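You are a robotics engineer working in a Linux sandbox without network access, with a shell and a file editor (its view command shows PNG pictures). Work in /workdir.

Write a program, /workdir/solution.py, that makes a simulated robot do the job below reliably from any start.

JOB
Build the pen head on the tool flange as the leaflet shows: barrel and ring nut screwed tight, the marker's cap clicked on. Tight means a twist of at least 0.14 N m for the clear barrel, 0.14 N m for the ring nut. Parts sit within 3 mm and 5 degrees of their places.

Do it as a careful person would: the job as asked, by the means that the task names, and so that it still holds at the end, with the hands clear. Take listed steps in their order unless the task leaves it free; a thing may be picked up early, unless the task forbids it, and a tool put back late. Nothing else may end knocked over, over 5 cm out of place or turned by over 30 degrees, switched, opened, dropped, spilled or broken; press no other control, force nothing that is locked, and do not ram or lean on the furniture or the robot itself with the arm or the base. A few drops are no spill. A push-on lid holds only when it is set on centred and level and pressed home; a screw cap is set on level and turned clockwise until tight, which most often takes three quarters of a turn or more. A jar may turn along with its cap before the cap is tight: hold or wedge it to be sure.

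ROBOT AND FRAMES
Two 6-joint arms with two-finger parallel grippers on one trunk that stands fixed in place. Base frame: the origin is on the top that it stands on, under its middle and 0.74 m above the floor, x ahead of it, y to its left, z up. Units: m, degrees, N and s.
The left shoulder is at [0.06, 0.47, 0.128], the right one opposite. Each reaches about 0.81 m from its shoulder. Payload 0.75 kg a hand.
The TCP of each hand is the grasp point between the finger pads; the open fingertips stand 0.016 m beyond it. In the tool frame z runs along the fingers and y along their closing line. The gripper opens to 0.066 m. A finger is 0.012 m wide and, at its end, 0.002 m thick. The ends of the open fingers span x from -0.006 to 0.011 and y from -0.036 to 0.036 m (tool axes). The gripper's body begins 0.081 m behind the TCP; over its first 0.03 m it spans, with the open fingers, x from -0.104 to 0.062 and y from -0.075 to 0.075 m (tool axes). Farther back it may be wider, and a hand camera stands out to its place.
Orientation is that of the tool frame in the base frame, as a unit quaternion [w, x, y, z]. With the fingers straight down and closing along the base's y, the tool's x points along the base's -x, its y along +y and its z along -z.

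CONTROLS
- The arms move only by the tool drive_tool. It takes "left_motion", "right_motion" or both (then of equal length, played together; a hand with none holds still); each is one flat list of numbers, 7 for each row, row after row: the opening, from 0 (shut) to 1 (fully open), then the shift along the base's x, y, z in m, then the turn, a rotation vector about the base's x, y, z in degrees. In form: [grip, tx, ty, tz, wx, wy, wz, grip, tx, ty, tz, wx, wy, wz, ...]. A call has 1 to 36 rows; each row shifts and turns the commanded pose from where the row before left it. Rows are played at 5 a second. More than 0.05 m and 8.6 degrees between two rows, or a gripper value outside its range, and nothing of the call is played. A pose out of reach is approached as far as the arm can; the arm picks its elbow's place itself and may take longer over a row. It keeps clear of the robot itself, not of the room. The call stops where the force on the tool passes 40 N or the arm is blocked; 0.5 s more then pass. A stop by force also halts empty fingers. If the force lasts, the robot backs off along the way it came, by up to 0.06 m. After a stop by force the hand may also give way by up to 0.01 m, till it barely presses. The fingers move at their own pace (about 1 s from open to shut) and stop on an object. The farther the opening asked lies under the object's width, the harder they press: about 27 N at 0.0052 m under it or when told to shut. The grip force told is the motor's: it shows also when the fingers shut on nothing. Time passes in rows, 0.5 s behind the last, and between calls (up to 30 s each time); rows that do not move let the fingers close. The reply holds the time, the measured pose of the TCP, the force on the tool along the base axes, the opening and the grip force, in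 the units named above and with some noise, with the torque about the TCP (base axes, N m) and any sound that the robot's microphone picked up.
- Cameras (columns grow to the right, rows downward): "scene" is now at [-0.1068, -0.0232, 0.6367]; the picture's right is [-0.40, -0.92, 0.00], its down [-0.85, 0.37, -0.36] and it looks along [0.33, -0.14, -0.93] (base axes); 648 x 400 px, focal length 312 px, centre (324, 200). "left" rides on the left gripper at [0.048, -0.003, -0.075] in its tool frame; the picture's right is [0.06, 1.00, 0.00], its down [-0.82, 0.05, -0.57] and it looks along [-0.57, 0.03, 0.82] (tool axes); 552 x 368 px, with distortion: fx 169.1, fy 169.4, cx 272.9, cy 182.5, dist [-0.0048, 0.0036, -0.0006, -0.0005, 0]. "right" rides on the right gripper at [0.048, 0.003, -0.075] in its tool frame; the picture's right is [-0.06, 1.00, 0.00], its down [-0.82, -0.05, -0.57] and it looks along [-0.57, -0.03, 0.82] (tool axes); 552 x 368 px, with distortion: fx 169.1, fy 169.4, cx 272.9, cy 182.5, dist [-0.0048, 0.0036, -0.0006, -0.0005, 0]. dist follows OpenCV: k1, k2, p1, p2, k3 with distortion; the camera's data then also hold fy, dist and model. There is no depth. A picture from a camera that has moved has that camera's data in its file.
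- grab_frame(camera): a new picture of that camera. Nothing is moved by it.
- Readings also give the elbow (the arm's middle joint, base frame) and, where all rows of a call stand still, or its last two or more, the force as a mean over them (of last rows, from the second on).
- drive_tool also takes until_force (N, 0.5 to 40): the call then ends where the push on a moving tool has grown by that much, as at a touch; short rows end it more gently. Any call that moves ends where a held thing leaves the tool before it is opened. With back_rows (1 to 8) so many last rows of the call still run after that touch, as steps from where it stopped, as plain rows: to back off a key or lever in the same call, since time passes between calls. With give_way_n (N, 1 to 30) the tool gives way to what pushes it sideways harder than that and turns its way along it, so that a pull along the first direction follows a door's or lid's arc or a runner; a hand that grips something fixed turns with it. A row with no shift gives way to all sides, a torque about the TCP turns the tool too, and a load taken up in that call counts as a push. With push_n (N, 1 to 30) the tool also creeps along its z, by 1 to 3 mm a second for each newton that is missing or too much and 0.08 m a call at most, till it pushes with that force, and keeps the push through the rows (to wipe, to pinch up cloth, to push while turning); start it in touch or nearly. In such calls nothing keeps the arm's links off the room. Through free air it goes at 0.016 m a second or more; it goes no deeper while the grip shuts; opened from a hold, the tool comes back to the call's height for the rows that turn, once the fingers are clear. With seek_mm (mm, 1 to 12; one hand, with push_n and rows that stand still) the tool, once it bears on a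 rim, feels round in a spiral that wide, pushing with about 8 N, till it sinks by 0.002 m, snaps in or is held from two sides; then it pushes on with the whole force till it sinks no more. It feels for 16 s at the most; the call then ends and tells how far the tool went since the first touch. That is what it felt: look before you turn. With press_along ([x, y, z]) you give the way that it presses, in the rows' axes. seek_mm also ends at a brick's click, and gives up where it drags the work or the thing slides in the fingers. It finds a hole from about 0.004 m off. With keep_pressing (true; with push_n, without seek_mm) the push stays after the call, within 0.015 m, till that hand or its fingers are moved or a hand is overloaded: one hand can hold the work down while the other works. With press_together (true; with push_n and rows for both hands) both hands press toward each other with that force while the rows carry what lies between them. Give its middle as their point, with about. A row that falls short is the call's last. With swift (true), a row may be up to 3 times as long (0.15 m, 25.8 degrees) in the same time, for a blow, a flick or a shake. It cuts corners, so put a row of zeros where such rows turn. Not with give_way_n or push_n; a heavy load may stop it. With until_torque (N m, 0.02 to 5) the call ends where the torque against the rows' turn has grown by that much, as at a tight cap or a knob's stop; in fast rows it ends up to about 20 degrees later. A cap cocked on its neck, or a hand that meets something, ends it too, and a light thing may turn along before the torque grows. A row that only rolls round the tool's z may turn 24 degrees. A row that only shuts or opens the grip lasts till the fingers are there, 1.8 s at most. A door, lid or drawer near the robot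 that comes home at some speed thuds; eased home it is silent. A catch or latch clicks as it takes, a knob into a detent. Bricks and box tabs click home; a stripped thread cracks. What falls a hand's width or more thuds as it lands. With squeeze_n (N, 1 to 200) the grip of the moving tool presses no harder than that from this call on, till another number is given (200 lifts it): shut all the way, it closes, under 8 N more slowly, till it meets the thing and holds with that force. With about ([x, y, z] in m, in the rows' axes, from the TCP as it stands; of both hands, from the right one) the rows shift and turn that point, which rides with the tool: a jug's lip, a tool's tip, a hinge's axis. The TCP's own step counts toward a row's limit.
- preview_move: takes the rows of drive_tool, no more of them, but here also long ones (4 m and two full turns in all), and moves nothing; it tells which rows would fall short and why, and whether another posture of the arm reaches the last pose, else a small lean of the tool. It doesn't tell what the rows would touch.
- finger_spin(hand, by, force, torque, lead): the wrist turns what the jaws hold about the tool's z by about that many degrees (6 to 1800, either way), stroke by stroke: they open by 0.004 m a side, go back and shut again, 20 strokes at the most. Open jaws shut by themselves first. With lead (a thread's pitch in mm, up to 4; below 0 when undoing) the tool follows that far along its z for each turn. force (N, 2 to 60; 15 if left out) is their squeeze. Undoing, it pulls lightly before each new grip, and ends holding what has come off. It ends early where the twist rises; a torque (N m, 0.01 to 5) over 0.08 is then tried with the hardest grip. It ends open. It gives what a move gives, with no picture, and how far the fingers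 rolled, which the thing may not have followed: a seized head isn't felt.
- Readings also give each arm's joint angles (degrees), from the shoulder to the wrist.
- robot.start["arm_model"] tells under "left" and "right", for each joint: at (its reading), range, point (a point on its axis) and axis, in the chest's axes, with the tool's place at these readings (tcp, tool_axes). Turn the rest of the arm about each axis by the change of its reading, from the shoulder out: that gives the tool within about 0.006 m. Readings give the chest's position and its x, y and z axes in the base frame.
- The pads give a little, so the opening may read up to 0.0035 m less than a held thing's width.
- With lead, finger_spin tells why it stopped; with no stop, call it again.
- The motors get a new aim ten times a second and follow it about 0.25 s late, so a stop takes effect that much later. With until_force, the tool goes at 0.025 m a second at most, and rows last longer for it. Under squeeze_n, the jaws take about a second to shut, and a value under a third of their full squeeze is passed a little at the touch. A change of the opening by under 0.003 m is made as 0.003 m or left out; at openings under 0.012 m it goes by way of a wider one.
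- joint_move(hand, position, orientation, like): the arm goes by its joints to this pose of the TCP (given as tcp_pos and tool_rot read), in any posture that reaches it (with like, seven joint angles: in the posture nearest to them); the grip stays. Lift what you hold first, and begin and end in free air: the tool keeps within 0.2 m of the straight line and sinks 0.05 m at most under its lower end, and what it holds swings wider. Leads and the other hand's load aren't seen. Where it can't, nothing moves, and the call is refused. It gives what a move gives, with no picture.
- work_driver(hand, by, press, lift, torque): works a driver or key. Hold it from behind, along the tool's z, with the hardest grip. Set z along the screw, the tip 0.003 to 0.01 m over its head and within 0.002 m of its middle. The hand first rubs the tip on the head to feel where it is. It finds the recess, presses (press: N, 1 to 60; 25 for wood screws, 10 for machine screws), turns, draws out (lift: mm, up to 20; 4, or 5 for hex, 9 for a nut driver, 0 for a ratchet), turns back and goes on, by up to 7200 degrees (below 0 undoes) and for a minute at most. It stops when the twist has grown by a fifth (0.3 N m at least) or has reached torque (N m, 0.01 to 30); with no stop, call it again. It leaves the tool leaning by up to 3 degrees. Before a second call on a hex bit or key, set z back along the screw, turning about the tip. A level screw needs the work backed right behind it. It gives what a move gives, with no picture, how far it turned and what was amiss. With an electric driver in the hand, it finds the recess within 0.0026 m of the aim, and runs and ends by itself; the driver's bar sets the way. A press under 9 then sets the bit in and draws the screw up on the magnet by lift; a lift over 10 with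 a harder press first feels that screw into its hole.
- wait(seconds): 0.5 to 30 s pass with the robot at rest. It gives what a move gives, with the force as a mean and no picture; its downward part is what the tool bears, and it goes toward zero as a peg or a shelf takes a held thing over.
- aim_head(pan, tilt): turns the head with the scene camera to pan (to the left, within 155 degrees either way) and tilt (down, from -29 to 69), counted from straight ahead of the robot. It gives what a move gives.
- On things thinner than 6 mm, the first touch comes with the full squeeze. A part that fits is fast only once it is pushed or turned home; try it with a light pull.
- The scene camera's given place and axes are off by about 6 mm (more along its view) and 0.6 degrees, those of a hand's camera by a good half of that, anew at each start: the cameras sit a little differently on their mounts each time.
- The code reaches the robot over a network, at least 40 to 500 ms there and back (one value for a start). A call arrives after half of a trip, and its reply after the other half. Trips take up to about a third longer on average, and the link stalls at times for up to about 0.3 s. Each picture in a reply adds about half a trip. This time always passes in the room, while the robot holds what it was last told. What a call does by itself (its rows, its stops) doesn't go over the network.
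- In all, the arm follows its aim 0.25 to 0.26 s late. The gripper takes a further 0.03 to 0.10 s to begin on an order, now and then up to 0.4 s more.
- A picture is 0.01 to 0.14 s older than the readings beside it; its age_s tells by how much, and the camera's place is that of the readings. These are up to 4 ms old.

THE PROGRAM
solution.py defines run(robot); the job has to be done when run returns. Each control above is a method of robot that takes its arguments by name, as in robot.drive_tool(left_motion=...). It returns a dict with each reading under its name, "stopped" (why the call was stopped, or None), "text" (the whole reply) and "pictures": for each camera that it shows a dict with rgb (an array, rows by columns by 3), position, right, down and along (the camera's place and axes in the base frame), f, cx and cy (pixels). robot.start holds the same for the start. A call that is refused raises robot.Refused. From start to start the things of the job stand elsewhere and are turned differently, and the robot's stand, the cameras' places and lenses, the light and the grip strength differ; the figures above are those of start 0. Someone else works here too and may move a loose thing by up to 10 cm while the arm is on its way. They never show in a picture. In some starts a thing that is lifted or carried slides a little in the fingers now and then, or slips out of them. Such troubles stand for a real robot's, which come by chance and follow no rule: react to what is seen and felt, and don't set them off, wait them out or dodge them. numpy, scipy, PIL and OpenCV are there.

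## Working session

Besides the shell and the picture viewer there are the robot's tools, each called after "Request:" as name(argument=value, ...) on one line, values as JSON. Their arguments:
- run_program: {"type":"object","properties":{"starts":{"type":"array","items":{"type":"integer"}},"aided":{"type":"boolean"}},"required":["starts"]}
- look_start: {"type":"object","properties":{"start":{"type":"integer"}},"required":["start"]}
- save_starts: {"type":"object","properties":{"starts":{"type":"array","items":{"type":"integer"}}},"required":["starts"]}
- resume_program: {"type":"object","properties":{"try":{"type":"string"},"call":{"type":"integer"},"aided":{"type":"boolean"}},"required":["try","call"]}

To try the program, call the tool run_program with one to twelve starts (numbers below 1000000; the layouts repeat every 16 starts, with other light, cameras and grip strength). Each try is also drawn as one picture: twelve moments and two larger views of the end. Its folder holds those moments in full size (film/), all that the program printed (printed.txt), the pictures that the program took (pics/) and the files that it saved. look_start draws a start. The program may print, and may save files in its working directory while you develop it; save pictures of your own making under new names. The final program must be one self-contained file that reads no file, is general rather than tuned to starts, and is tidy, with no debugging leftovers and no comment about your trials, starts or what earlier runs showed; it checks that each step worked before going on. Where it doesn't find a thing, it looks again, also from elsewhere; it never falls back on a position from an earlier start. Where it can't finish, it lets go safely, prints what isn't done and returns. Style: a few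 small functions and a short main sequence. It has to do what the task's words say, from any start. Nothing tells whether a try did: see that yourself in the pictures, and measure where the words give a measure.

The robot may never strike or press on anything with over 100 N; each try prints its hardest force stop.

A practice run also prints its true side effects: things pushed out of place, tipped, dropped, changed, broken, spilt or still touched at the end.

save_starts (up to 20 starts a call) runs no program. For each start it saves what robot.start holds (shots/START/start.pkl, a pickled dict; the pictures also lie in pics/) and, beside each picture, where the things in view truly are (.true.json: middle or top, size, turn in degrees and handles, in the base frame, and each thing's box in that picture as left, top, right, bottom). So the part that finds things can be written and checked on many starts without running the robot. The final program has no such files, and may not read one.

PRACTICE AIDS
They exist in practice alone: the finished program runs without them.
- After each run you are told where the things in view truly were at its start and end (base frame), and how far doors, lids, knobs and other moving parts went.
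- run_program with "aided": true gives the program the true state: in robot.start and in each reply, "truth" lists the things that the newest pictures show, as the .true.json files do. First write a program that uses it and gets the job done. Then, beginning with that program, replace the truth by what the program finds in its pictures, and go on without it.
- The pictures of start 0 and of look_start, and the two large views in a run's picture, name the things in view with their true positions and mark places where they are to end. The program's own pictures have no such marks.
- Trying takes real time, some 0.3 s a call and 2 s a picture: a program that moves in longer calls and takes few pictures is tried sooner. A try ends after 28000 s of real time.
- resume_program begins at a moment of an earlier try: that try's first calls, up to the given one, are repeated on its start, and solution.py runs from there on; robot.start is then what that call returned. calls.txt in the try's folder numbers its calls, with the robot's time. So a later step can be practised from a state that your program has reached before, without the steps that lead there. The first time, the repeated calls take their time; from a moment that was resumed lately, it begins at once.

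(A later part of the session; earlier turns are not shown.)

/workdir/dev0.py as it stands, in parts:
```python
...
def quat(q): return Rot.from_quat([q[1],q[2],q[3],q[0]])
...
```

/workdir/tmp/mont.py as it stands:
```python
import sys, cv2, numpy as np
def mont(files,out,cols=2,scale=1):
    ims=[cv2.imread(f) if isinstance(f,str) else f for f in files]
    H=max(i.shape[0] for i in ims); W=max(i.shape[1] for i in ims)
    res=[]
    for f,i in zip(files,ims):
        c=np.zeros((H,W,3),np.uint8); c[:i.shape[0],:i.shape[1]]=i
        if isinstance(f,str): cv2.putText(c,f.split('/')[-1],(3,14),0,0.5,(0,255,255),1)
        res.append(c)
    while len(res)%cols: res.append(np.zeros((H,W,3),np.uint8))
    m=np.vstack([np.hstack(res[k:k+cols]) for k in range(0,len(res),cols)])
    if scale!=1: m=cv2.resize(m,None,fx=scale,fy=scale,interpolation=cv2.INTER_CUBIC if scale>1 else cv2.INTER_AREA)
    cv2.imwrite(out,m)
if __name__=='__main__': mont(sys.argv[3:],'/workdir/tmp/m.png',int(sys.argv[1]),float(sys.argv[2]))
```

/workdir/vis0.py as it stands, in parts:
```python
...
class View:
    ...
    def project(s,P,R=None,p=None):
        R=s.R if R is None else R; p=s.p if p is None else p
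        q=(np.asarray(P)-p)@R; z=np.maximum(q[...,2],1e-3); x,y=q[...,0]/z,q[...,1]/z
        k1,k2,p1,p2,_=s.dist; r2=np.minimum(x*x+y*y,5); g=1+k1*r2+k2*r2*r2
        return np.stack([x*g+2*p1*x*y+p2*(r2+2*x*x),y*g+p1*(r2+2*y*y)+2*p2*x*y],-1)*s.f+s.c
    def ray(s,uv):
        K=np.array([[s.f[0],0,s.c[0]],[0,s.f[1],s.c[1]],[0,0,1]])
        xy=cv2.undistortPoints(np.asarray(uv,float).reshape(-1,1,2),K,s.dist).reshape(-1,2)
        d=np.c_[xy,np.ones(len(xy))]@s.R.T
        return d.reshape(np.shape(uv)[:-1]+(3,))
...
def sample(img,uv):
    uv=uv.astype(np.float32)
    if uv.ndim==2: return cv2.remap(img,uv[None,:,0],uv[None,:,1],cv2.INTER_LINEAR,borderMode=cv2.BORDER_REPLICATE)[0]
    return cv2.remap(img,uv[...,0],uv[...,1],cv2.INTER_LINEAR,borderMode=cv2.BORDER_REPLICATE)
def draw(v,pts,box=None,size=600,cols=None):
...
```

View /workdir/tmp/m.png

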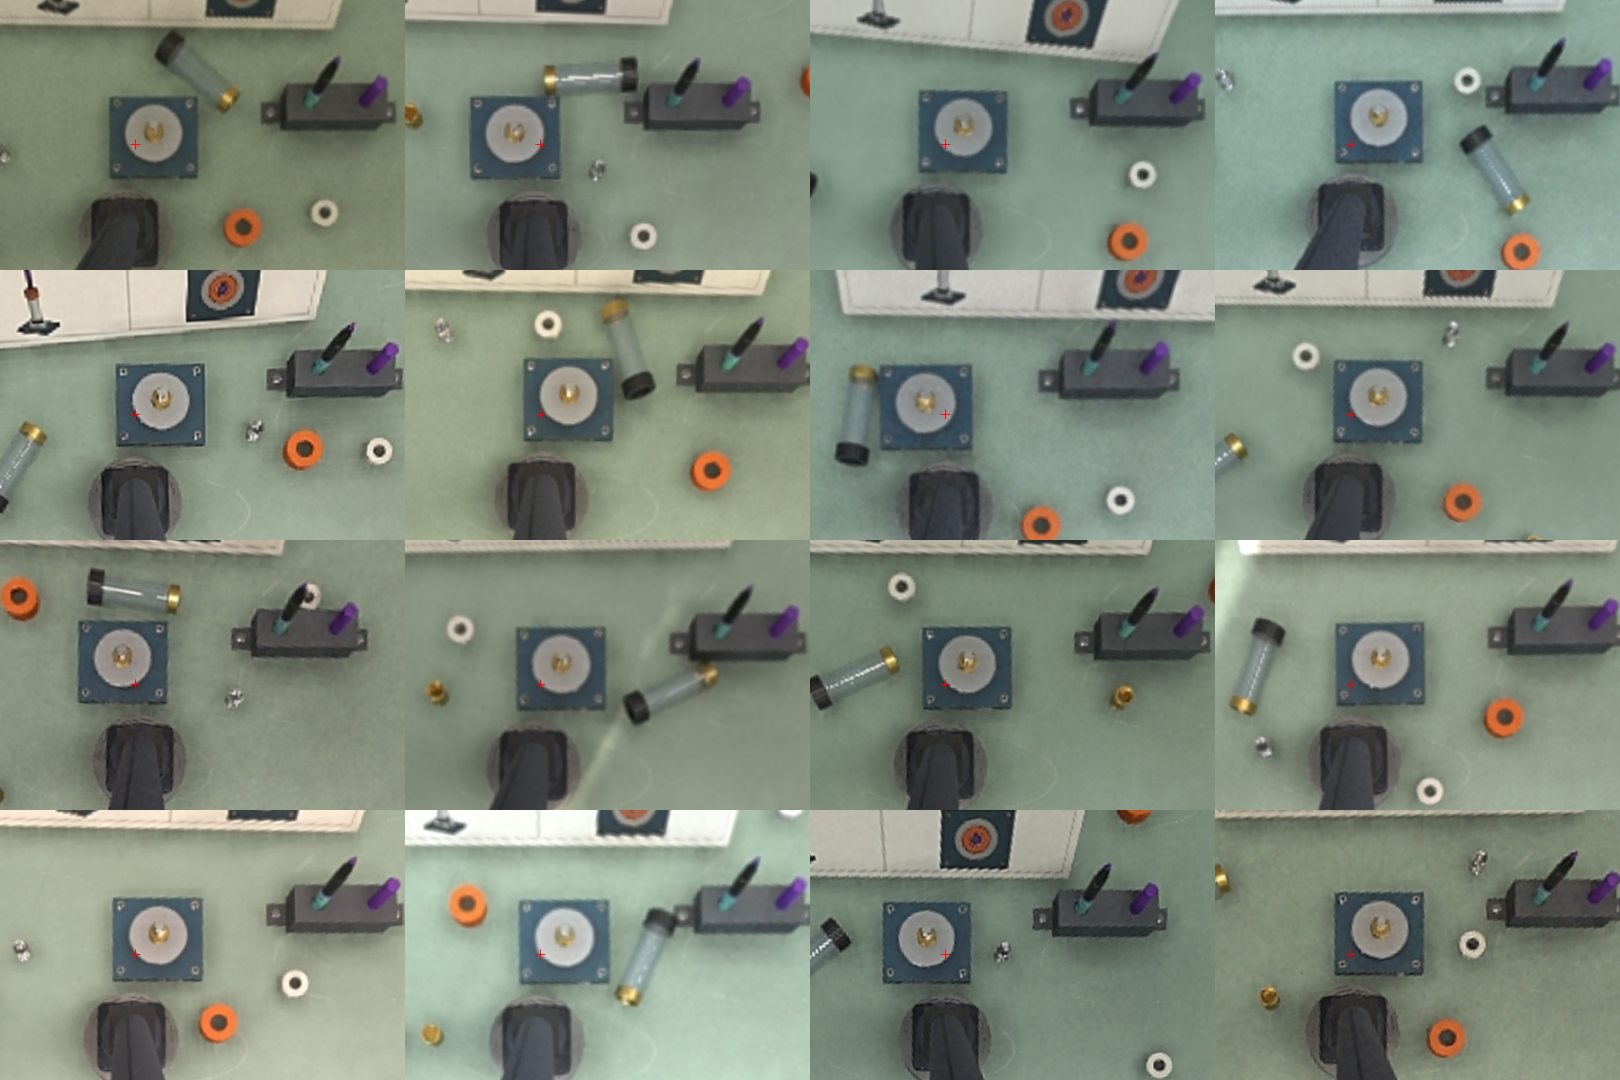

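```bash
cd /workdir; cat > tmp/ba.py <<'E'
import sys; sys.path[:0]=['/workdir','/workdir/tmp']
from vis0 import *; from mont import mont
from scipy.sparse import lil_matrix
names=['ax','ay','zp','sx','sy','zs','rs','rd','zd','rb','zb','rp','zt']
S0=np.array([.044,.049,.012,.036,.041,.013,.004,.0315,.020,.010,.030,.0055,.048])
def circ(c,r,n):
    a=(np.arange(n)+.5)*2*np.pi/n; u=np.c_[np.cos(a),np.sin(a),0*a]
    return c+r*u,np.c_[-u[:,1],u[:,0],0*a],u
def model(S,cam):
    ax,ay,zp,sx,sy,zs,rs,rd,zd,rb,zb,rp,zt=S; out=[]
    t=np.linspace(-.92,.92,24)[:,None]
    for n in np.array([[1,0,0],[0,1,0],[-1,0,0],[0,-1,0.]]):
        T=np.array([-n[1],n[0],0]); half=np.array([ax,ay,0]); P=n*half+t*T*half
        face=(cam-n*half)@n
        out.append((P+[0,0,0 if face>0 else zp],P*0+T,np.full(24,True),0))
        out.append((P+[0,0,zp],P*0+T,np.full(24,face>0.035),4))
    for a in (1,-1):
        for b in (1,-1):
            P,T,u=circ(np.array([a*sx,b*sy,zs]),rs,10); out.append((P,T,np.full(10,True),1))
    P,T,u=circ(np.array([0,0,zd]),rd,60); out.append((P,T,np.full(60,True),1))
    P,T,u=circ(np.array([0,0,zd]),rb,24); f=np.sum((cam-P)*u,1)>0; out.append((P,T,f,2))
    P,T,u=circ(np.array([0,0,zb]),rb,24); out.append((P,T,~f,2))
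    P=np.vstack([o[0] for o in out]);T=np.vstack([o[1] for o in out]);ok=np.concatenate([o[2] for o in out]);ch=np.concatenate([np.full(len(o[0]),o[3]) for o in out])
    return P,T,ok,ch
def hidden(P,S,cam):
    ax,ay,zp,sx,sy,zs,rs,rd,zd,rb,zb,rp,zt=S
    d=cam-P; d/=np.linalg.norm(d,axis=1)[:,None]; Q=P[:,None]+d[:,None]*np.linspace(.002,.1,50)[:,None]
    r=np.hypot(Q[...,0],Q[...,1]); z=Q[...,2]
    return (((r<rd)&(z<zd-.0003))|((r<rb)&(z<zb)&(r<rb-.0003))|((r<rp+.001)&(z<zt+.001))).any(1)&(P[:,2]>0.001)
def chans(v):
    I=v.img
    return np.dstack([I[...,0]+I[...,1]*0, -I[...,0], I[...,2]-I[...,0], I[...,0]-I[...,2], -I[...,2]])  # rises outward
def search(v,P,T,ch,rng):
    uv=v.project(P); t=v.project(P+T*1e-4)-uv; t/=np.linalg.norm(t,axis=1)[:,None]+1e-12
    n=np.c_[-t[:,1],t[:,0]]*-1
    n=np.c_[t[:,1],-t[:,0]]*-1
    s=np.arange(-rng-.5,rng+.51,.25)
    pr=sample(v.ch[...,:4],uv[:,None]+n[:,None]*s[:,None]); pr=np.dstack([pr,sample(v.ch[...,4].copy(),uv[:,None]+n[:,None]*s[:,None])])
    pr=pr[np.arange(len(P)),:,ch]; g=pr[:,4:]-pr[:,:-4]; s=s[2:-2]
    k=np.argmax(g*np.exp(-.5*(s/rng)**2),1); gm=g[np.arange(len(P)),k]
    w=np.maximum(g-.6*gm[:,None],0)*(abs(s-s[k][:,None])<1.6); off=(w*s).sum(1)/(w.sum(1)+1e-9)
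    dark=sample(v.dark,uv)>0
    ok=(gm>3)&~dark&(uv>3).all(1)&(uv<np.array(v.img.shape[1::-1])-3).all(1)
    return uv+n*off[:,None],n,ok
def pose(v,x): return Rot.from_rotvec(x[:3]).as_matrix()@v.R0, v.p0+x[3:6]
def coarse(v,F,S):
    P,T,ok,ch=model(S,v.p-F); uv=v.project(P+F); t=v.project(P+F+T*1e-4)-uv; t/=np.linalg.norm(t,axis=1)[:,None]; n=np.c_[-t[:,1],t[:,0]]
    best=None; sh=np.array([(a,b) for a in range(-36,37,1) for b in range(-36,37,1)])
    sc=0
    for c in (0,1):
        m=ok&(ch==c); im=cv2.GaussianBlur(v.ch[...,c],(0,0),1.5)
        sc=sc+np.clip(sample(im,(uv+2*n)[m][None]+sh[:,None])-sample(im,(uv-2*n)[m][None]+sh[:,None]),-25,25).sum(1)
    d=sh[np.argmax(sc)]; c=v.project(F+[0,0,.015]); a,b=v.ray(c+d),v.ray(c)
    w=np.cross(a/np.linalg.norm(a),b/np.linalg.norm(b)); return np.r_[w,0,0,0]
def prep(v):
    v.ch=chans(v); d=(v.img.max(2)<48).astype(np.uint8); d=cv2.morphologyEx(d,cv2.MORPH_OPEN,np.ones((7,7))); v.dark=cv2.dilate(d,np.ones((9,9))).astype(np.float32)
def match(v,F,S,rng):
    P,T,ok,ch=model(S,v.p-F); ok&=~hidden(P,S,v.p-F); q,n,o=search(v,P+F,T,ch,rng); v.m=(q,n,ok&o,v.p-F)
def res(v,x,F,S):
    q,n,ok,cam=v.m; P=model(S,cam)[0]+F; return (((v.project(P,*pose(v,x))-q)*n).sum(1))[ok]
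def fit1(v,F,S):
    prep(v); v.x=coarse(v,F,S); v.R,v.p=pose(v,v.x)
    for rng in (7,6,4,3,2,2):
        match(v,F,S,rng)
        v.x=least_squares(lambda x:np.r_[res(v,x,F,S),x[:3]*3,x[3:]*20],v.x,loss='cauchy',f_scale=rng/5,x_scale=.01).x; v.R,v.p=pose(v,v.x)
if __name__=='__main__':
    F=np.array([.12,-.025,0]); vs=[]
    for run in ('004_start0','004_start4'):
        L=pickle.load(open(f'/workdir/runs/{run}/log.pkl','rb'))['log']
        for l in L:
            if l['kind']=='pic' and l['tag']=='' and l['cam']!='scene':
                v=View(l['pic']); v.l=l; v.run=run; vs.append(v)
    S=S0.copy(); free=[i for i,n in enumerate(names) if n not in('rd','rp','zt')]
    for it in range(3):
        for v in vs:
            if it==0: fit1(v,F,S)
            match(v,F,S,2)
        def allres(y):
            s=S.copy(); s[free]=y[:len(free)]; X=y[len(free):].reshape(-1,6)
            return np.concatenate([res(v,x,F,s) for v,x in zip(vs,X)])
        y=np.r_[S[free],np.concatenate([v.x for v in vs])]
        for k in range(4):
            r=allres(y); ns=[v.m[2].sum() for v in vs]; ed=np.r_[0,np.cumsum(ns)]; J=np.zeros((len(r),len(y)))
            for j in range(len(free)):
                d=y*0; d[j]=1e-6; J[:,j]=(allres(y+d)-r)/1e-6
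            for j in range(6):
                d=y*0; d[len(free)+j::6]=1e-6; dr=(allres(y+d)-r)/1e-6
                for i in range(len(vs)): J[ed[i]:ed[i+1],len(free)+6*i+j]=dr[ed[i]:ed[i+1]]
            w=1/(1+(r/.3)**2); y=y-np.linalg.solve(J.T@(J*w[:,None])+1e-3*np.eye(len(y)),J.T@(w*r))
        S[free]=y[:len(free)]
        for v,x in zip(vs,y[len(free):].reshape(-1,6)): v.x=x; v.R,v.p=pose(v,x)
        print(dict(zip(names,np.round(S*1000,2).tolist())),np.median(abs(r)))
    for v in vs:
        rp=v.l['reply']; h=v.l['cam']; tcp=np.array(rp[h+'_tcp_pos']); dR=Rot.from_rotvec(v.x[:3]).as_matrix()
        print(v.run[-1],h[0],np.round(tcp,2),np.round(rp[h+'_joint angles'][6]),'rot',np.degrees(v.x[:3]).round(1),'dtcp',((v.p+dR@(tcp-v.p0)-tcp)*1000).round(1),v.m[2].sum(),np.median(abs(res(v,v.x,F,S))).round(2))
    mont([draw(v,[v.project(model(S,v.m[3])[0]+F)[v.m[2]]],size=450) for v in vs[::8]],'/workdir/tmp/m.png',3)
E
time python3 tmp/ba.py
```

```text
{'ax': 45.62, 'ay': 50.59, 'zp': 10.99, 'sx': 36.43, 'sy': 41.48, 'zs': 14.06, 'rs': 4.12, 'rd': 31.5, 'zd': 20.84, 'rb': 10.02, 'zb': 33.45, 'rp': 5.5, 'zt': 48.0} 0.13142184158603942
{'ax': 45.66, 'ay': 50.63, 'zp': 10.97, 'sx': 36.45, 'sy': 41.5, 'zs': 14.13, 'rs': 4.17, 'rd': 31.5, 'zd': 20.93, 'rb': 9.99, 'zb': 34.18, 'rp': 5.5, 'zt': 48.0} 0.12364291325150051
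{'ax': 45.67, 'ay': 50.64, 'zp': 10.96, 'sx': 36.45, 'sy': 41.5, 'zs': 14.13, 'rs': 4.17, 'rd': 31.5, 'zd': 20.94, 'rb': 9.97, 'zb': 34.52, 'rp': 5.5, 'zt': 48.0} 0.12261953350857363
0 r [ 0.11 -0.    0.2 ] -6.0 rot [ 3.9  1.  -4.8] dtcp [-16.    8.9   7.9] 220 0.14
0 r [ 0.11 -0.    0.2 ] 38.0 rot [ 2.9  0.7 -4.9] dtcp [-13.9  15.7   7.5] 217 0.11
0 r [ 0.11 -0.    0.2 ] 84.0 rot [ 2.3  0.5 -4.7] dtcp [-9.4 17.8  6.7] 215 0.11
0 r [ 0.11 -0.    0.14] -6.0 rot [ 3.6  1.4 -5.2] dtcp [-14.1  10.4   7.5] 205 0.13
0 r [ 0.11 -0.    0.14] 38.0 rot [ 2.9  1.3 -5.3] dtcp [-11.6  15.7   7.3] 215 0.11
0 r [ 0.11 -0.    0.13] 84.0 rot [ 2.5  0.9 -5.2] dtcp [-8.  16.9  6.7] 203 0.12
0 r [ 0.11 -0.    0.09] -6.0 rot [ 3.7  1.3 -5.5] dtcp [-13.4  11.1   6.8] 178 0.12
0 r [ 0.11 -0.    0.08] 39.0 rot [ 3.   1.6 -5.6] dtcp [-10.8  15.4   7. ] 201 0.14
0 r [ 0.11 -0.    0.09] 84.0 rot [ 2.7  1.1 -5.4] dtcp [-7.6 16.7  6.3] 182 0.16
0 r [ 0.11 -0.    0.18] 55.0 rot [ 2.7  0.9 -4.9] dtcp [-11.2  16.6   7. ] 215 0.11
0 r [ 0.11 -0.1   0.19] -8.0 rot [ 4.   1.9 -5. ] dtcp [-13.3   7.6   6.6] 238 0.1
0 r [ 0.11 -0.15  0.2 ] -12.0 rot [ 3.8  3.2 -5.1] dtcp [-12.    6.6   9.6] 235 0.1
0 r [ 0.11 -0.15  0.2 ] -24.0 rot [ 3.8  4.3 -4.8] dtcp [-8.6  3.8 11.9] 234 0.12
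0 r [ 0.11 -0.1   0.17] -12.0 rot [ 3.8  3.  -5.3] dtcp [-12.2   7.3   9.5] 238 0.09
0 r [ 0.11 -0.05  0.16] -7.0 rot [ 3.5  1.7 -5.2] dtcp [-13.6   9.9   7.4] 215 0.1
0 r [ 0.11 -0.    0.16] -6.0 rot [ 3.3 -0.1 -4.6] dtcp [-15.2  11.1   4.8] 220 0.13
0 r [ 0.11 -0.    0.11] 84.0 rot [ 2.6  0.9 -5.3] dtcp [-7.8 17.   6.5] 188 0.14
0 l [0.11 0.   0.2 ] -6.0 rot [-0.4 -0.8 -1.2] dtcp [ 3.1  8.  -1.1] 215 0.13
0 l [0.11 0.   0.2 ] 38.0 rot [-0.7 -1.4 -1.3] dtcp [ 2.2  8.6 -1.6] 215 0.12
0 l [0.11 0.   0.19] 84.0 rot [-0.2 -1.  -1.3] dtcp [4.  7.5 0.1] 216 0.12
0 l [ 0.11 -0.    0.14] -6.0 rot [-0.1 -0.8 -1.3] dtcp [ 3.5  6.  -0.9] 214 0.14
0 l [0.11 0.   0.14] 39.0 rot [ 0.  -1.  -1.4] dtcp [ 4.1  5.4 -1. ] 203 0.13
0 l [0.11 0.   0.14] 84.0 rot [-0.1 -0.7 -1.4] dtcp [ 5.4  6.1 -0.6] 201 0.1
0 l [0.11 0.   0.09] -6.0 rot [ 0.3 -0.6 -1.5] dtcp [ 3.6  5.  -0.9] 214 0.12
0 l [0.11 0.   0.09] 39.0 rot [ 0.4 -0.6 -1.5] dtcp [ 4.8  4.3 -1.1] 181 0.16
0 l [0.11 0.01 0.08] 84.0 rot [ 0.  -0.2 -1.6] dtcp [ 6.   5.2 -1. ] 179 0.18
0 l [0.11 0.   0.18] 54.0 rot [-0.7 -1.  -1.4] dtcp [ 3.5  8.4 -1.5] 215 0.12
0 l [0.11 0.1  0.19] -8.0 rot [-0.3 -0.3 -1.3] dtcp [ 4.6  7.9 -2.9] 236 0.11
0 l [0.11 0.15 0.2 ] -13.0 rot [ 0.  -0.8 -1.4] dtcp [ 4.1  6.4 -2.6] 227 0.1
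0 l [0.11 0.15 0.2 ] -24.0 rot [ 0.4 -1.2 -1.3] dtcp [ 2.6  4.9 -0.1] 223 0.09
0 l [0.11 0.1  0.17] -12.0 rot [ 0.  -0.8 -1.4] dtcp [ 3.8  6.  -1.9] 225 0.1
0 l [0.11 0.05 0.16] -7.0 rot [-0.2 -0.5 -1.4] dtcp [ 3.9  7.5 -1.7] 238 0.12
0 l [0.11 0.   0.16] -6.0 rot [-0.4 -0.4 -1.2] dtcp [ 3.2  8.2 -1.2] 214 0.16
0 l [ 0.11 -0.    0.11] 84.0 rot [-0.1 -0.4 -1.5] dtcp [ 6.   5.6 -0.6] 191 0.13
4 r [ 0.11 -0.    0.19] -7.0 rot [ 1.9 -3.4 -1. ] dtcp [-1.9  7.6  4.9] 220 0.12
4 r [ 0.11 -0.    0.19] 39.0 rot [ 0.8 -3.4 -0.9] dtcp [-4.1 11.3  4.5] 218 0.12
4 r [ 0.11 -0.    0.19] 84.0 rot [ 0.5 -3.  -0.8] dtcp [-4.4 13.1  4.4] 216 0.1
4 r [ 0.11 -0.    0.14] -6.0 rot [ 1.9 -3.1 -0.5] dtcp [-0.5  8.2  4.8] 220 0.13
4 r [ 0.11 -0.    0.14] 39.0 rot [ 1.  -2.8 -0.6] dtcp [-1.8  9.9  4.4] 216 0.1
4 r [ 0.11 -0.    0.13] 84.0 rot [ 0.6 -2.7 -0.5] dtcp [-3.3 12.3  3.9] 196 0.13
4 r [ 0.11 -0.    0.09] -6.0 rot [ 2.  -3.  -0.1] dtcp [-0.2  8.   4. ] 186 0.13
4 r [ 0.11 -0.    0.09] 38.0 rot [ 0.9 -2.3 -0.2] dtcp [-1.3  9.8  4.1] 209 0.17
4 r [ 0.11 -0.    0.08] 84.0 rot [ 0.8 -2.4 -0.2] dtcp [-3.  11.3  3.9] 178 0.2
4 r [0.11 0.   0.19] 54.0 rot [ 0.4 -3.3 -0.9] dtcp [-4.  12.5  3.9] 216 0.12
4 r [ 0.11 -0.1   0.19] -8.0 rot [ 2.1 -2.  -0.4] dtcp [4.  5.7 4.8] 236 0.13
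4 r [ 0.11 -0.15  0.2 ] -13.0 rot [ 1.4 -2.5 -0.6] dtcp [0.8 4.1 5.7] 227 0.16
4 r [ 0.11 -0.15  0.2 ] -24.0 rot [ 1.2 -1.5 -0.5] dtcp [1.8 1.9 5.9] 231 0.18
4 r [ 0.11 -0.1   0.16] -12.0 rot [ 1.5 -2.1 -0.3] dtcp [1.2 4.6 5.5] 237 0.16
4 r [ 0.11 -0.05  0.17] -7.0 rot [ 1.6 -2.5 -0.5] dtcp [1.6 8.  5. ] 215 0.11
4 r [ 0.11 -0.    0.16] -6.0 rot [ 1.2 -3.8 -0.9] dtcp [-1.5 11.2  3.6] 220 0.14
4 r [ 0.11 -0.    0.11] 84.0 rot [ 0.7 -2.8 -0.3] dtcp [-3.2 11.7  3.8] 188 0.16
4 l [0.12 0.   0.19] -7.0 rot [-0.4  1.1 -1. ] dtcp [-0.6  9.5 -4.3] 215 0.12
4 l [0.11 0.   0.19] 38.0 rot [-0.4  0.4 -0.9] dtcp [-1.2  9.4 -5. ] 215 0.12
4 l [0.11 0.   0.19] 84.0 rot [-0.   0.7 -1. ] dtcp [ 0.1  9.4 -3.8] 216 0.11
4 l [0.11 0.   0.14] -5.0 rot [ 0.3  0.9 -0.5] dtcp [ 0.1  7.5 -4. ] 214 0.11
4 l [0.11 0.   0.14] 39.0 rot [ 0.6  0.8 -0.5] dtcp [ 1.1  6.6 -4.1] 196 0.13
4 l [0.11 0.   0.14] 84.0 rot [ 0.1  1.  -0.7] dtcp [ 2.6  8.7 -4.4] 190 0.12
4 l [0.11 0.   0.09] -6.0 rot [ 0.6  0.8 -0.2] dtcp [ 1.   7.3 -4.5] 208 0.12
4 l [0.11 0.   0.09] 39.0 rot [ 0.7  1.  -0.3] dtcp [ 2.7  6.8 -4.5] 178 0.17
4 l [0.11 0.   0.08] 84.0 rot [ 0.3  1.4 -0.4] dtcp [ 3.9  8.3 -4.4] 173 0.19
4 l [ 0.11 -0.    0.19] 55.0 rot [-0.3  0.8 -1. ] dtcp [ 0.1  9.3 -4.5] 215 0.12
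4 l [0.11 0.1  0.2 ] -7.0 rot [-0.2  1.3 -0.8] dtcp [-0.4  9.2 -5.2] 237 0.12
4 l [0.11 0.15 0.2 ] -12.0 rot [ 0.3  0.8 -0.6] dtcp [-0.4  7.1 -2.1] 223 0.1
4 l [0.11 0.15 0.2 ] -23.0 rot [ 0.1  0.4 -0.1] dtcp [ 0.5  6.5 -1.4] 222 0.11
4 l [0.11 0.11 0.16] -12.0 rot [ 0.3  0.5 -0.2] dtcp [-0.3  7.  -3.3] 224 0.11
4 l [0.11 0.05 0.17] -7.0 rot [ 0.   1.1 -0.6] dtcp [-0.2  8.6 -4.1] 238 0.11
4 l [0.11 0.   0.17] -6.0 rot [-0.2  1.3 -0.9] dtcp [ 0.   9.5 -4.8] 215 0.14
4 l [0.11 0.   0.11] 84.0 rot [ 0.2  1.3 -0.6] dtcp [ 3.5  8.2 -4.1] 182 0.12
real	0m27.046s
user	0m27.305s
sys	0m1.419s
```

View /workdir/tmp/m.png

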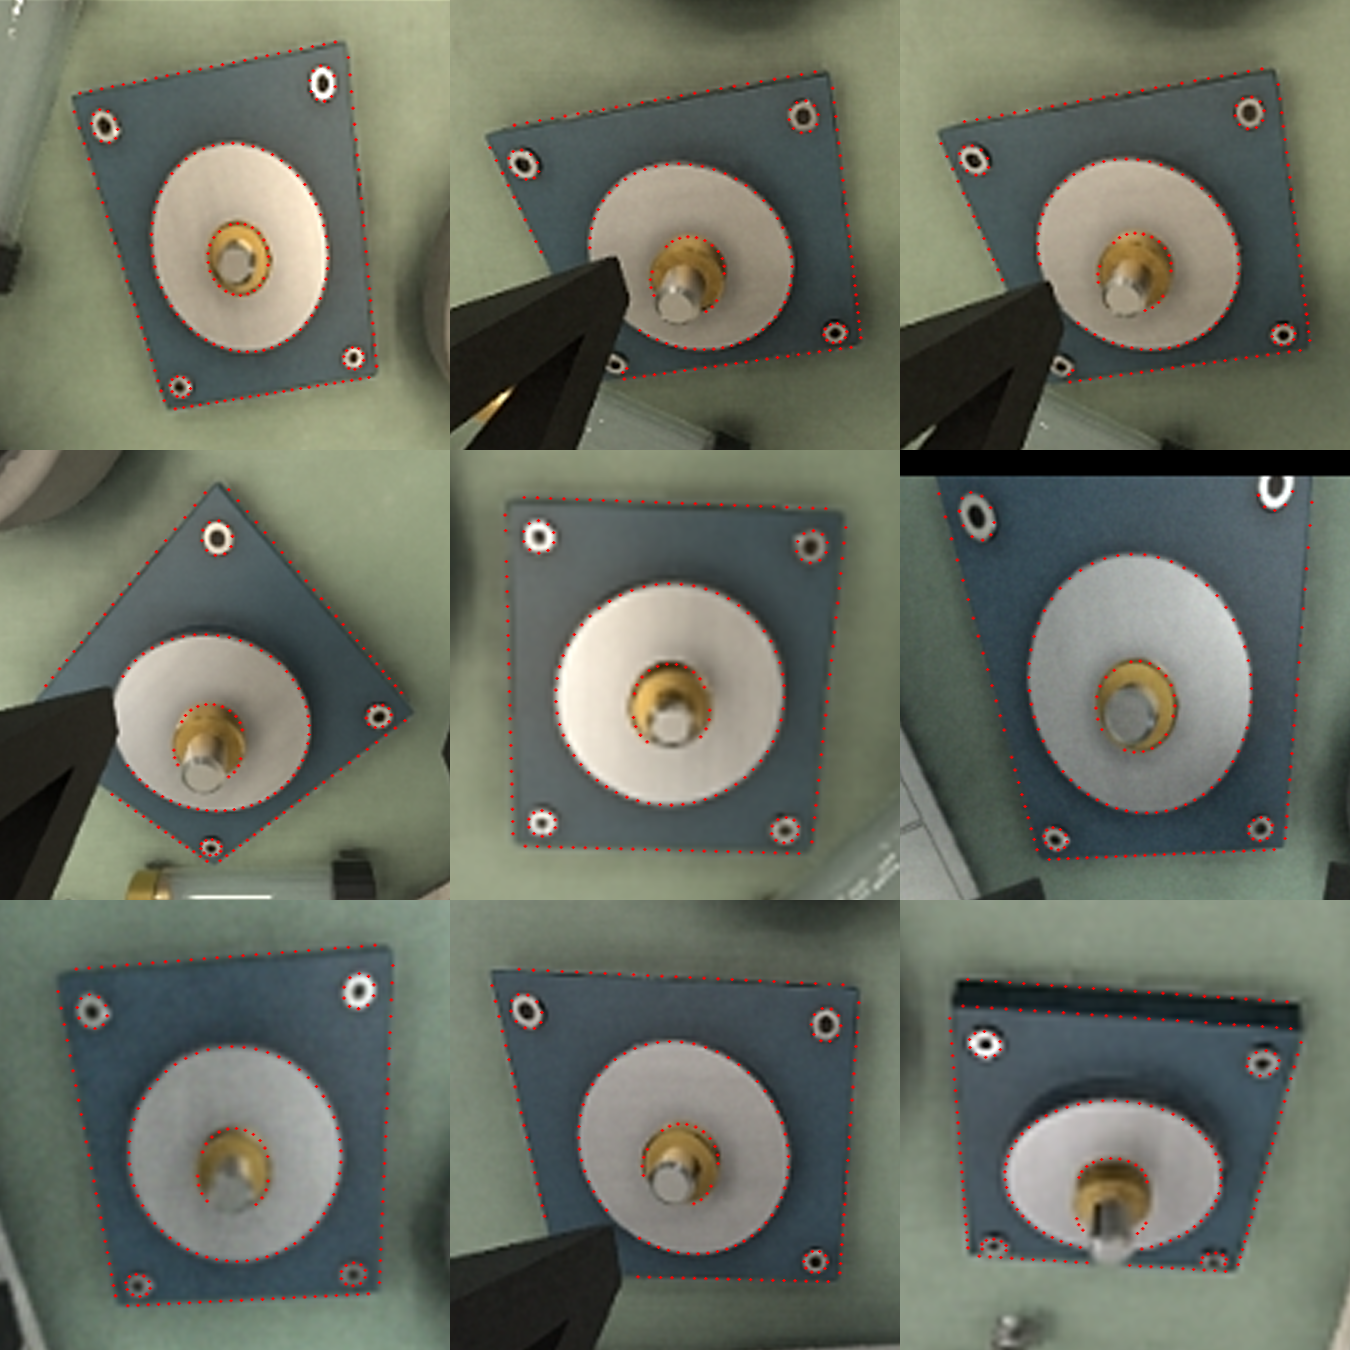

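```bash
cd /workdir; cat > tmp/t3.py <<'E'
import sys; sys.path[:0]=['/workdir','/workdir/tmp']
from ba import *
from dev0 import quat
F=np.array([.12,-.025,0])
S=np.array([45.1,50.05,11,36,41,14,4.1,31.1,20.7,9.9,33,5.5,48])/1000
out={}
for run in ('004_start0','004_start4'):
    D=pickle.load(open(f'/workdir/runs/{run}/log.pkl','rb')); rows=[]
    for l in D['log']:
        if l['kind']=='pic' and l['cam']!='scene':
            v=View(l['pic']); fit1(v,F,S); rows.append(dict(h=l['cam'],tag=l['tag'],R=v.R,p=v.p,R0=v.R0,p0=v.p0,reply={k:x for k,x in l['reply'].items() if k!='pictures'}))
    out[run]=dict(model=D['start']['arm_model'],chest=D['start']['chest position'],rows=rows)
pickle.dump(out,open('/workdir/tmp/poses.pkl','wb'))
E
python3 tmp/t3.py; cat > tmp/t4.py <<'E'
import sys; sys.path[:0]=['/workdir','/workdir/tmp']
from vis0 import *
from dev0 import quat
out=pickle.load(open('/workdir/tmp/poses.pkl','rb'))
def fk(m,q,chest):
    R=np.eye(3); t=np.zeros(3); ax=[];pts=[]
    for a,p,d in zip(m['axis'],m['point'],np.radians(np.array(q)-m['at'])):
        if not any(a): continue
        a=np.array(a)/np.linalg.norm(a); ax.append(R@a); pts.append(R@p+t+chest)
        r=Rot.from_rotvec(a*d).as_matrix(); t=t+R@(p-r@p); R=R@r
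    return R@m['tcp']+t+chest, R@np.array(m['tool_axes']).T, np.array(ax),np.array(pts)
for run,D in out.items():
  for h in ('right','left'):
    rows=[r for r in D['rows'] if r['h']==h]; m=D['model'][h]
    e=[];c=[]
    for r in rows:
        p,R,ax,pts=fk(m,r['reply'][h+'_joint angles'],np.array(D['chest'])); r['ax']=ax; r['pts']=pts
        r['tcp']=np.array(r['reply'][h+'_tcp_pos']); r['Rt']=quat(r['reply'][h+'_tool_rot']).as_matrix()
        e.append(np.r_[(p-r['tcp'])*1000,Rot.from_matrix(R@r['Rt'].T).as_rotvec(degrees=True)])
        c.append(np.r_[r['Rt'].T@(r['p0']-r['tcp'])*1000,Rot.from_matrix(r['Rt'].T@r['R0']).as_rotvec(degrees=True)])
    print(run,h,'fk-read',np.mean(e,0).round(2),np.std(e,0).round(2)); print('   cam in tool',np.mean(c,0).round(2),np.std(c,0).round(2))
    def res(x,r):
        R=np.eye(3); t=np.zeros(3)
        for a,p,d in zip(r['ax'],r['pts'],x[:6]):
            rr=Rot.from_rotvec(a*d).as_matrix(); t=t+R@(p-rr@p); R=R@rr
        Rc=R@r['R0']@Rot.from_rotvec(x[9:12]).as_matrix(); pc=R@(r['p0']+r['Rt']@x[6:9])+t+x[12:15]
        c=np.array([.12,-.025,.02]); 
        return np.r_[(Rc@r['R'].T@(c-r['p'])+pc-c)*1000,Rot.from_matrix(Rc@r['R'].T).as_rotvec(degrees=True)]
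    W=np.array([1,1,1,1.5,1.5,2])
    x=least_squares(lambda x:np.r_[np.concatenate([res(x,r)*W*(0.3 if r['tag'] else 1) for r in rows]),x[:6]*10,x[6:9]*150,x[9:12]*80,x[12:]*[50,50,1000]],np.zeros(15),x_scale=.01).x
    print('   dq',np.degrees(x[:6]).round(2),'cam',(x[6:9]*1000).round(1),np.degrees(x[9:12]).round(2),'F',(x[12:]*1000).round(1))
    rr=np.array([res(x,r) for r in rows]); print('   res std',rr[:17].std(0).round(2),rr[17:].std(0).round(2) if h=='right' else '')
    if run.endswith('0') and h=='right': print(rr[17::2].round(1).T)
E
python3 tmp/t4.py
```

```text
004_start0 right fk-read [ 0.05  0.12 -0.18  0.   -0.02 -0.01] [0.28 0.2  0.34 0.07 0.05 0.06]
   cam in tool [ 47.26   2.93 -74.9  -26.86 -28.48  90.23] [0.23 0.39 0.15 0.06 0.04 0.04]
   dq [-0.25 -0.3   0.02  2.03 -2.31  4.62] cam [ 0.8  6.3 -1.2] [-0.75 -0.13 -0.06] F [-3.8  1.9 -0.1]
   res std [0.29 0.18 0.24 0.32 0.36 0.08] [0.11 0.13 0.15 0.12 0.08 0.04]
[[ 0.1 -0.1 -0.2 -0.1  0.   0.1  0.   0.1  0.2 -0.   0.1 -0.1  0.1  0.2 -0.   0.  -0.1  0.1 -0.1  0.1 -0.1  0.1 -0.   0.3  0.2 -0.   0.   0.1  0.1  0.1]
 [-0.   0.3  0.3  0.2  0.   0.  -0.1  0.2  0.   0.1  0.2  0.1  0.  -0.2  0.2  0.1  0.3 -0.  -0.2 -0.   0.1  0.1  0.2  0.2 -0.2 -0.2  0.1  0.1  0.1  0.1]
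 [ 0.1  0.1  0.1  0.   0.1 -0.  -0.2  0.1 -0.1  0.3 -0.2  0.3  0.1  0.3  0.1 -0.1 -0.1  0.  -0.   0.1  0.2  0.3  0.1  0.1  0.2  0.1 -0.   0.1 -0.  -0.2]
 [ 0.1  0.1  0.1  0.1  0.1  0.  -0.1 -0.  -0.   0.  -0.1  0.5  0.1  0.1  0.   0.  -0.  -0.2 -0.   0.2  0.1  0.1  0.2  0.1  0.1  0.1  0.1  0.1 -0.1 -0.1]
 [ 0.  -0.1 -0.1 -0.1 -0.1 -0.  -0.1 -0.2 -0.2 -0.1 -0.1 -0.  -0.1  0.  -0.1 -0.1 -0.2 -0.1 -0.1 -0.2 -0.1 -0.1 -0.  -0.1 -0.1 -0.1 -0.2 -0.2 -0.2 -0.1]
 [ 0.   0.1  0.1  0.   0.1  0.   0.   0.1  0.1  0.1  0.   0.1  0.   0.   0.   0.1 -0.  -0.   0.   0.1  0.   0.1  0.   0.   0.   0.1  0.1  0.1  0.1  0.1]]
004_start0 left fk-read [-0.04  0.13 -0.38  0.02 -0.   -0.01] [0.3  0.21 0.32 0.06 0.06 0.05]
   cam in tool [ 48.58  -3.19 -74.54 -28.05 -26.45  83.62] [0.2  0.39 0.18 0.06 0.04 0.06]
   dq [ 0.32 -0.66  0.37 -0.8   0.07 -0.94] cam [-1.9 -0.5  6.5] [ 0.1  -0.09 -0.03] F [ 4.2  4.8 -0.5]
   res std [0.22 0.47 0.49 0.33 0.31 0.06] 
004_start4 right fk-read [ 0.    0.13 -0.04 -0.   -0.01 -0.  ] [0.27 0.17 0.29 0.07 0.05 0.05]
   cam in tool [ 48.59   2.63 -74.89 -26.92 -28.5   90.24] [0.18 0.37 0.16 0.06 0.06 0.05]
   dq [ 0.74  0.43 -0.09 -2.13 -1.66  1.55] cam [ 3.1  0.7 -4.3] [-0.47 -0.41 -0.26] F [-1.4  5.3  0. ]
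   res std [0.36 0.22 0.3  0.34 0.39 0.11] [0.1  0.13 0.19 0.11 0.1  0.04]
004_start4 left fk-read [-0.05  0.17  0.05  0.    0.    0.02] [0.26 0.21 0.25 0.07 0.06 0.05]
   cam in tool [ 47.63  -2.42 -74.62 -28.07 -26.4   83.64] [0.31 0.35 0.16 0.09 0.05 0.04]
   dq [-0.6  -0.15  0.36  1.2  -0.01 -1.36] cam [-2.2 -1.   5.8] [0.06 0.04 0.06] F [ 0.9  7.4 -0.4]
   res std [0.61 0.31 0.43 0.35 0.28 0.12] 
```

```bash
cd /workdir
cat > tmp/t5.py <<'E'
import sys; sys.path[:0]=['/workdir','/workdir/tmp']
from vis0 import *
from dev0 import quat
def fk(m,q,chest):
    R=np.eye(3); t=np.zeros(3); ax=[];pts=[]
    for a,p,d in zip(m['axis'],m['point'],np.radians(np.insert(q,2,0)-m['at'])):
        if not any(a): continue
        a=np.array(a)/np.linalg.norm(a); ax.append(R@a); pts.append(R@p+t+chest)
        r=Rot.from_rotvec(a*d).as_matrix(); t=t+R@(p-r@p); R=R@r
    p=R@m['tcp']+t+chest; ax=np.array(ax)
    return p, R@np.array(m['tool_axes']).T, np.vstack([np.cross(ax,p-np.array(pts)).T,ax.T])
def ik(m,p,R,q,ch):
    for i in range(6):
        p0,R0,J=fk(m,q,ch); q=q+np.degrees(np.linalg.solve(J,np.r_[p-p0,Rot.from_matrix(R@R0.T).as_rotvec()]))
    return q
from mont import mont
tiles=[]
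for run in ('004_start0','004_start4'):
    D=pickle.load(open(f'/workdir/runs/{run}/log.pkl','rb')); ch=np.array(D['start']['chest position'])
    for h in ('right',):
        m=D['start']['arm_model'][h]; Q=[];C=[]
        for l in D['log']:
            if l['kind']=='go' and l['hand']==h:
                r=l['reply']; q=np.delete(r[h+'_joint angles'],2)
                Q.append(ik(m,np.array(r[h+'_tcp_pos']),quat(r[h+'_tool_rot']).as_matrix(),q,ch)); C.append(ik(m,*l['cmd'],q,ch))
        Q=np.array(Q);C=np.array(C); dq=np.diff(Q,axis=0); lag=(C-Q)[1:]
        im=np.full((6*170,800,3),255,np.uint8)
        for j in range(6):
            y0=j*170+85; 
            for k in (-1,-.5,0,.5,1): cv2.line(im,(0,int(y0-k*70)),(800,int(y0-k*70)),(200,200,200) if k else (0,0,0))
            for i in range(len(lag)):
                col=(0,0,255) if dq[i,j]>.12 else (255,0,0) if dq[i,j]<-.12 else (150,150,150)
                cv2.circle(im,(10+i*9,int(y0-lag[i,j]*70)),3,col,-1)
        tiles.append(im)
mont(tiles,'/workdir/tmp/m.png',2,0.8)
E
python3 tmp/t5.py
```

```text
(no output)
```

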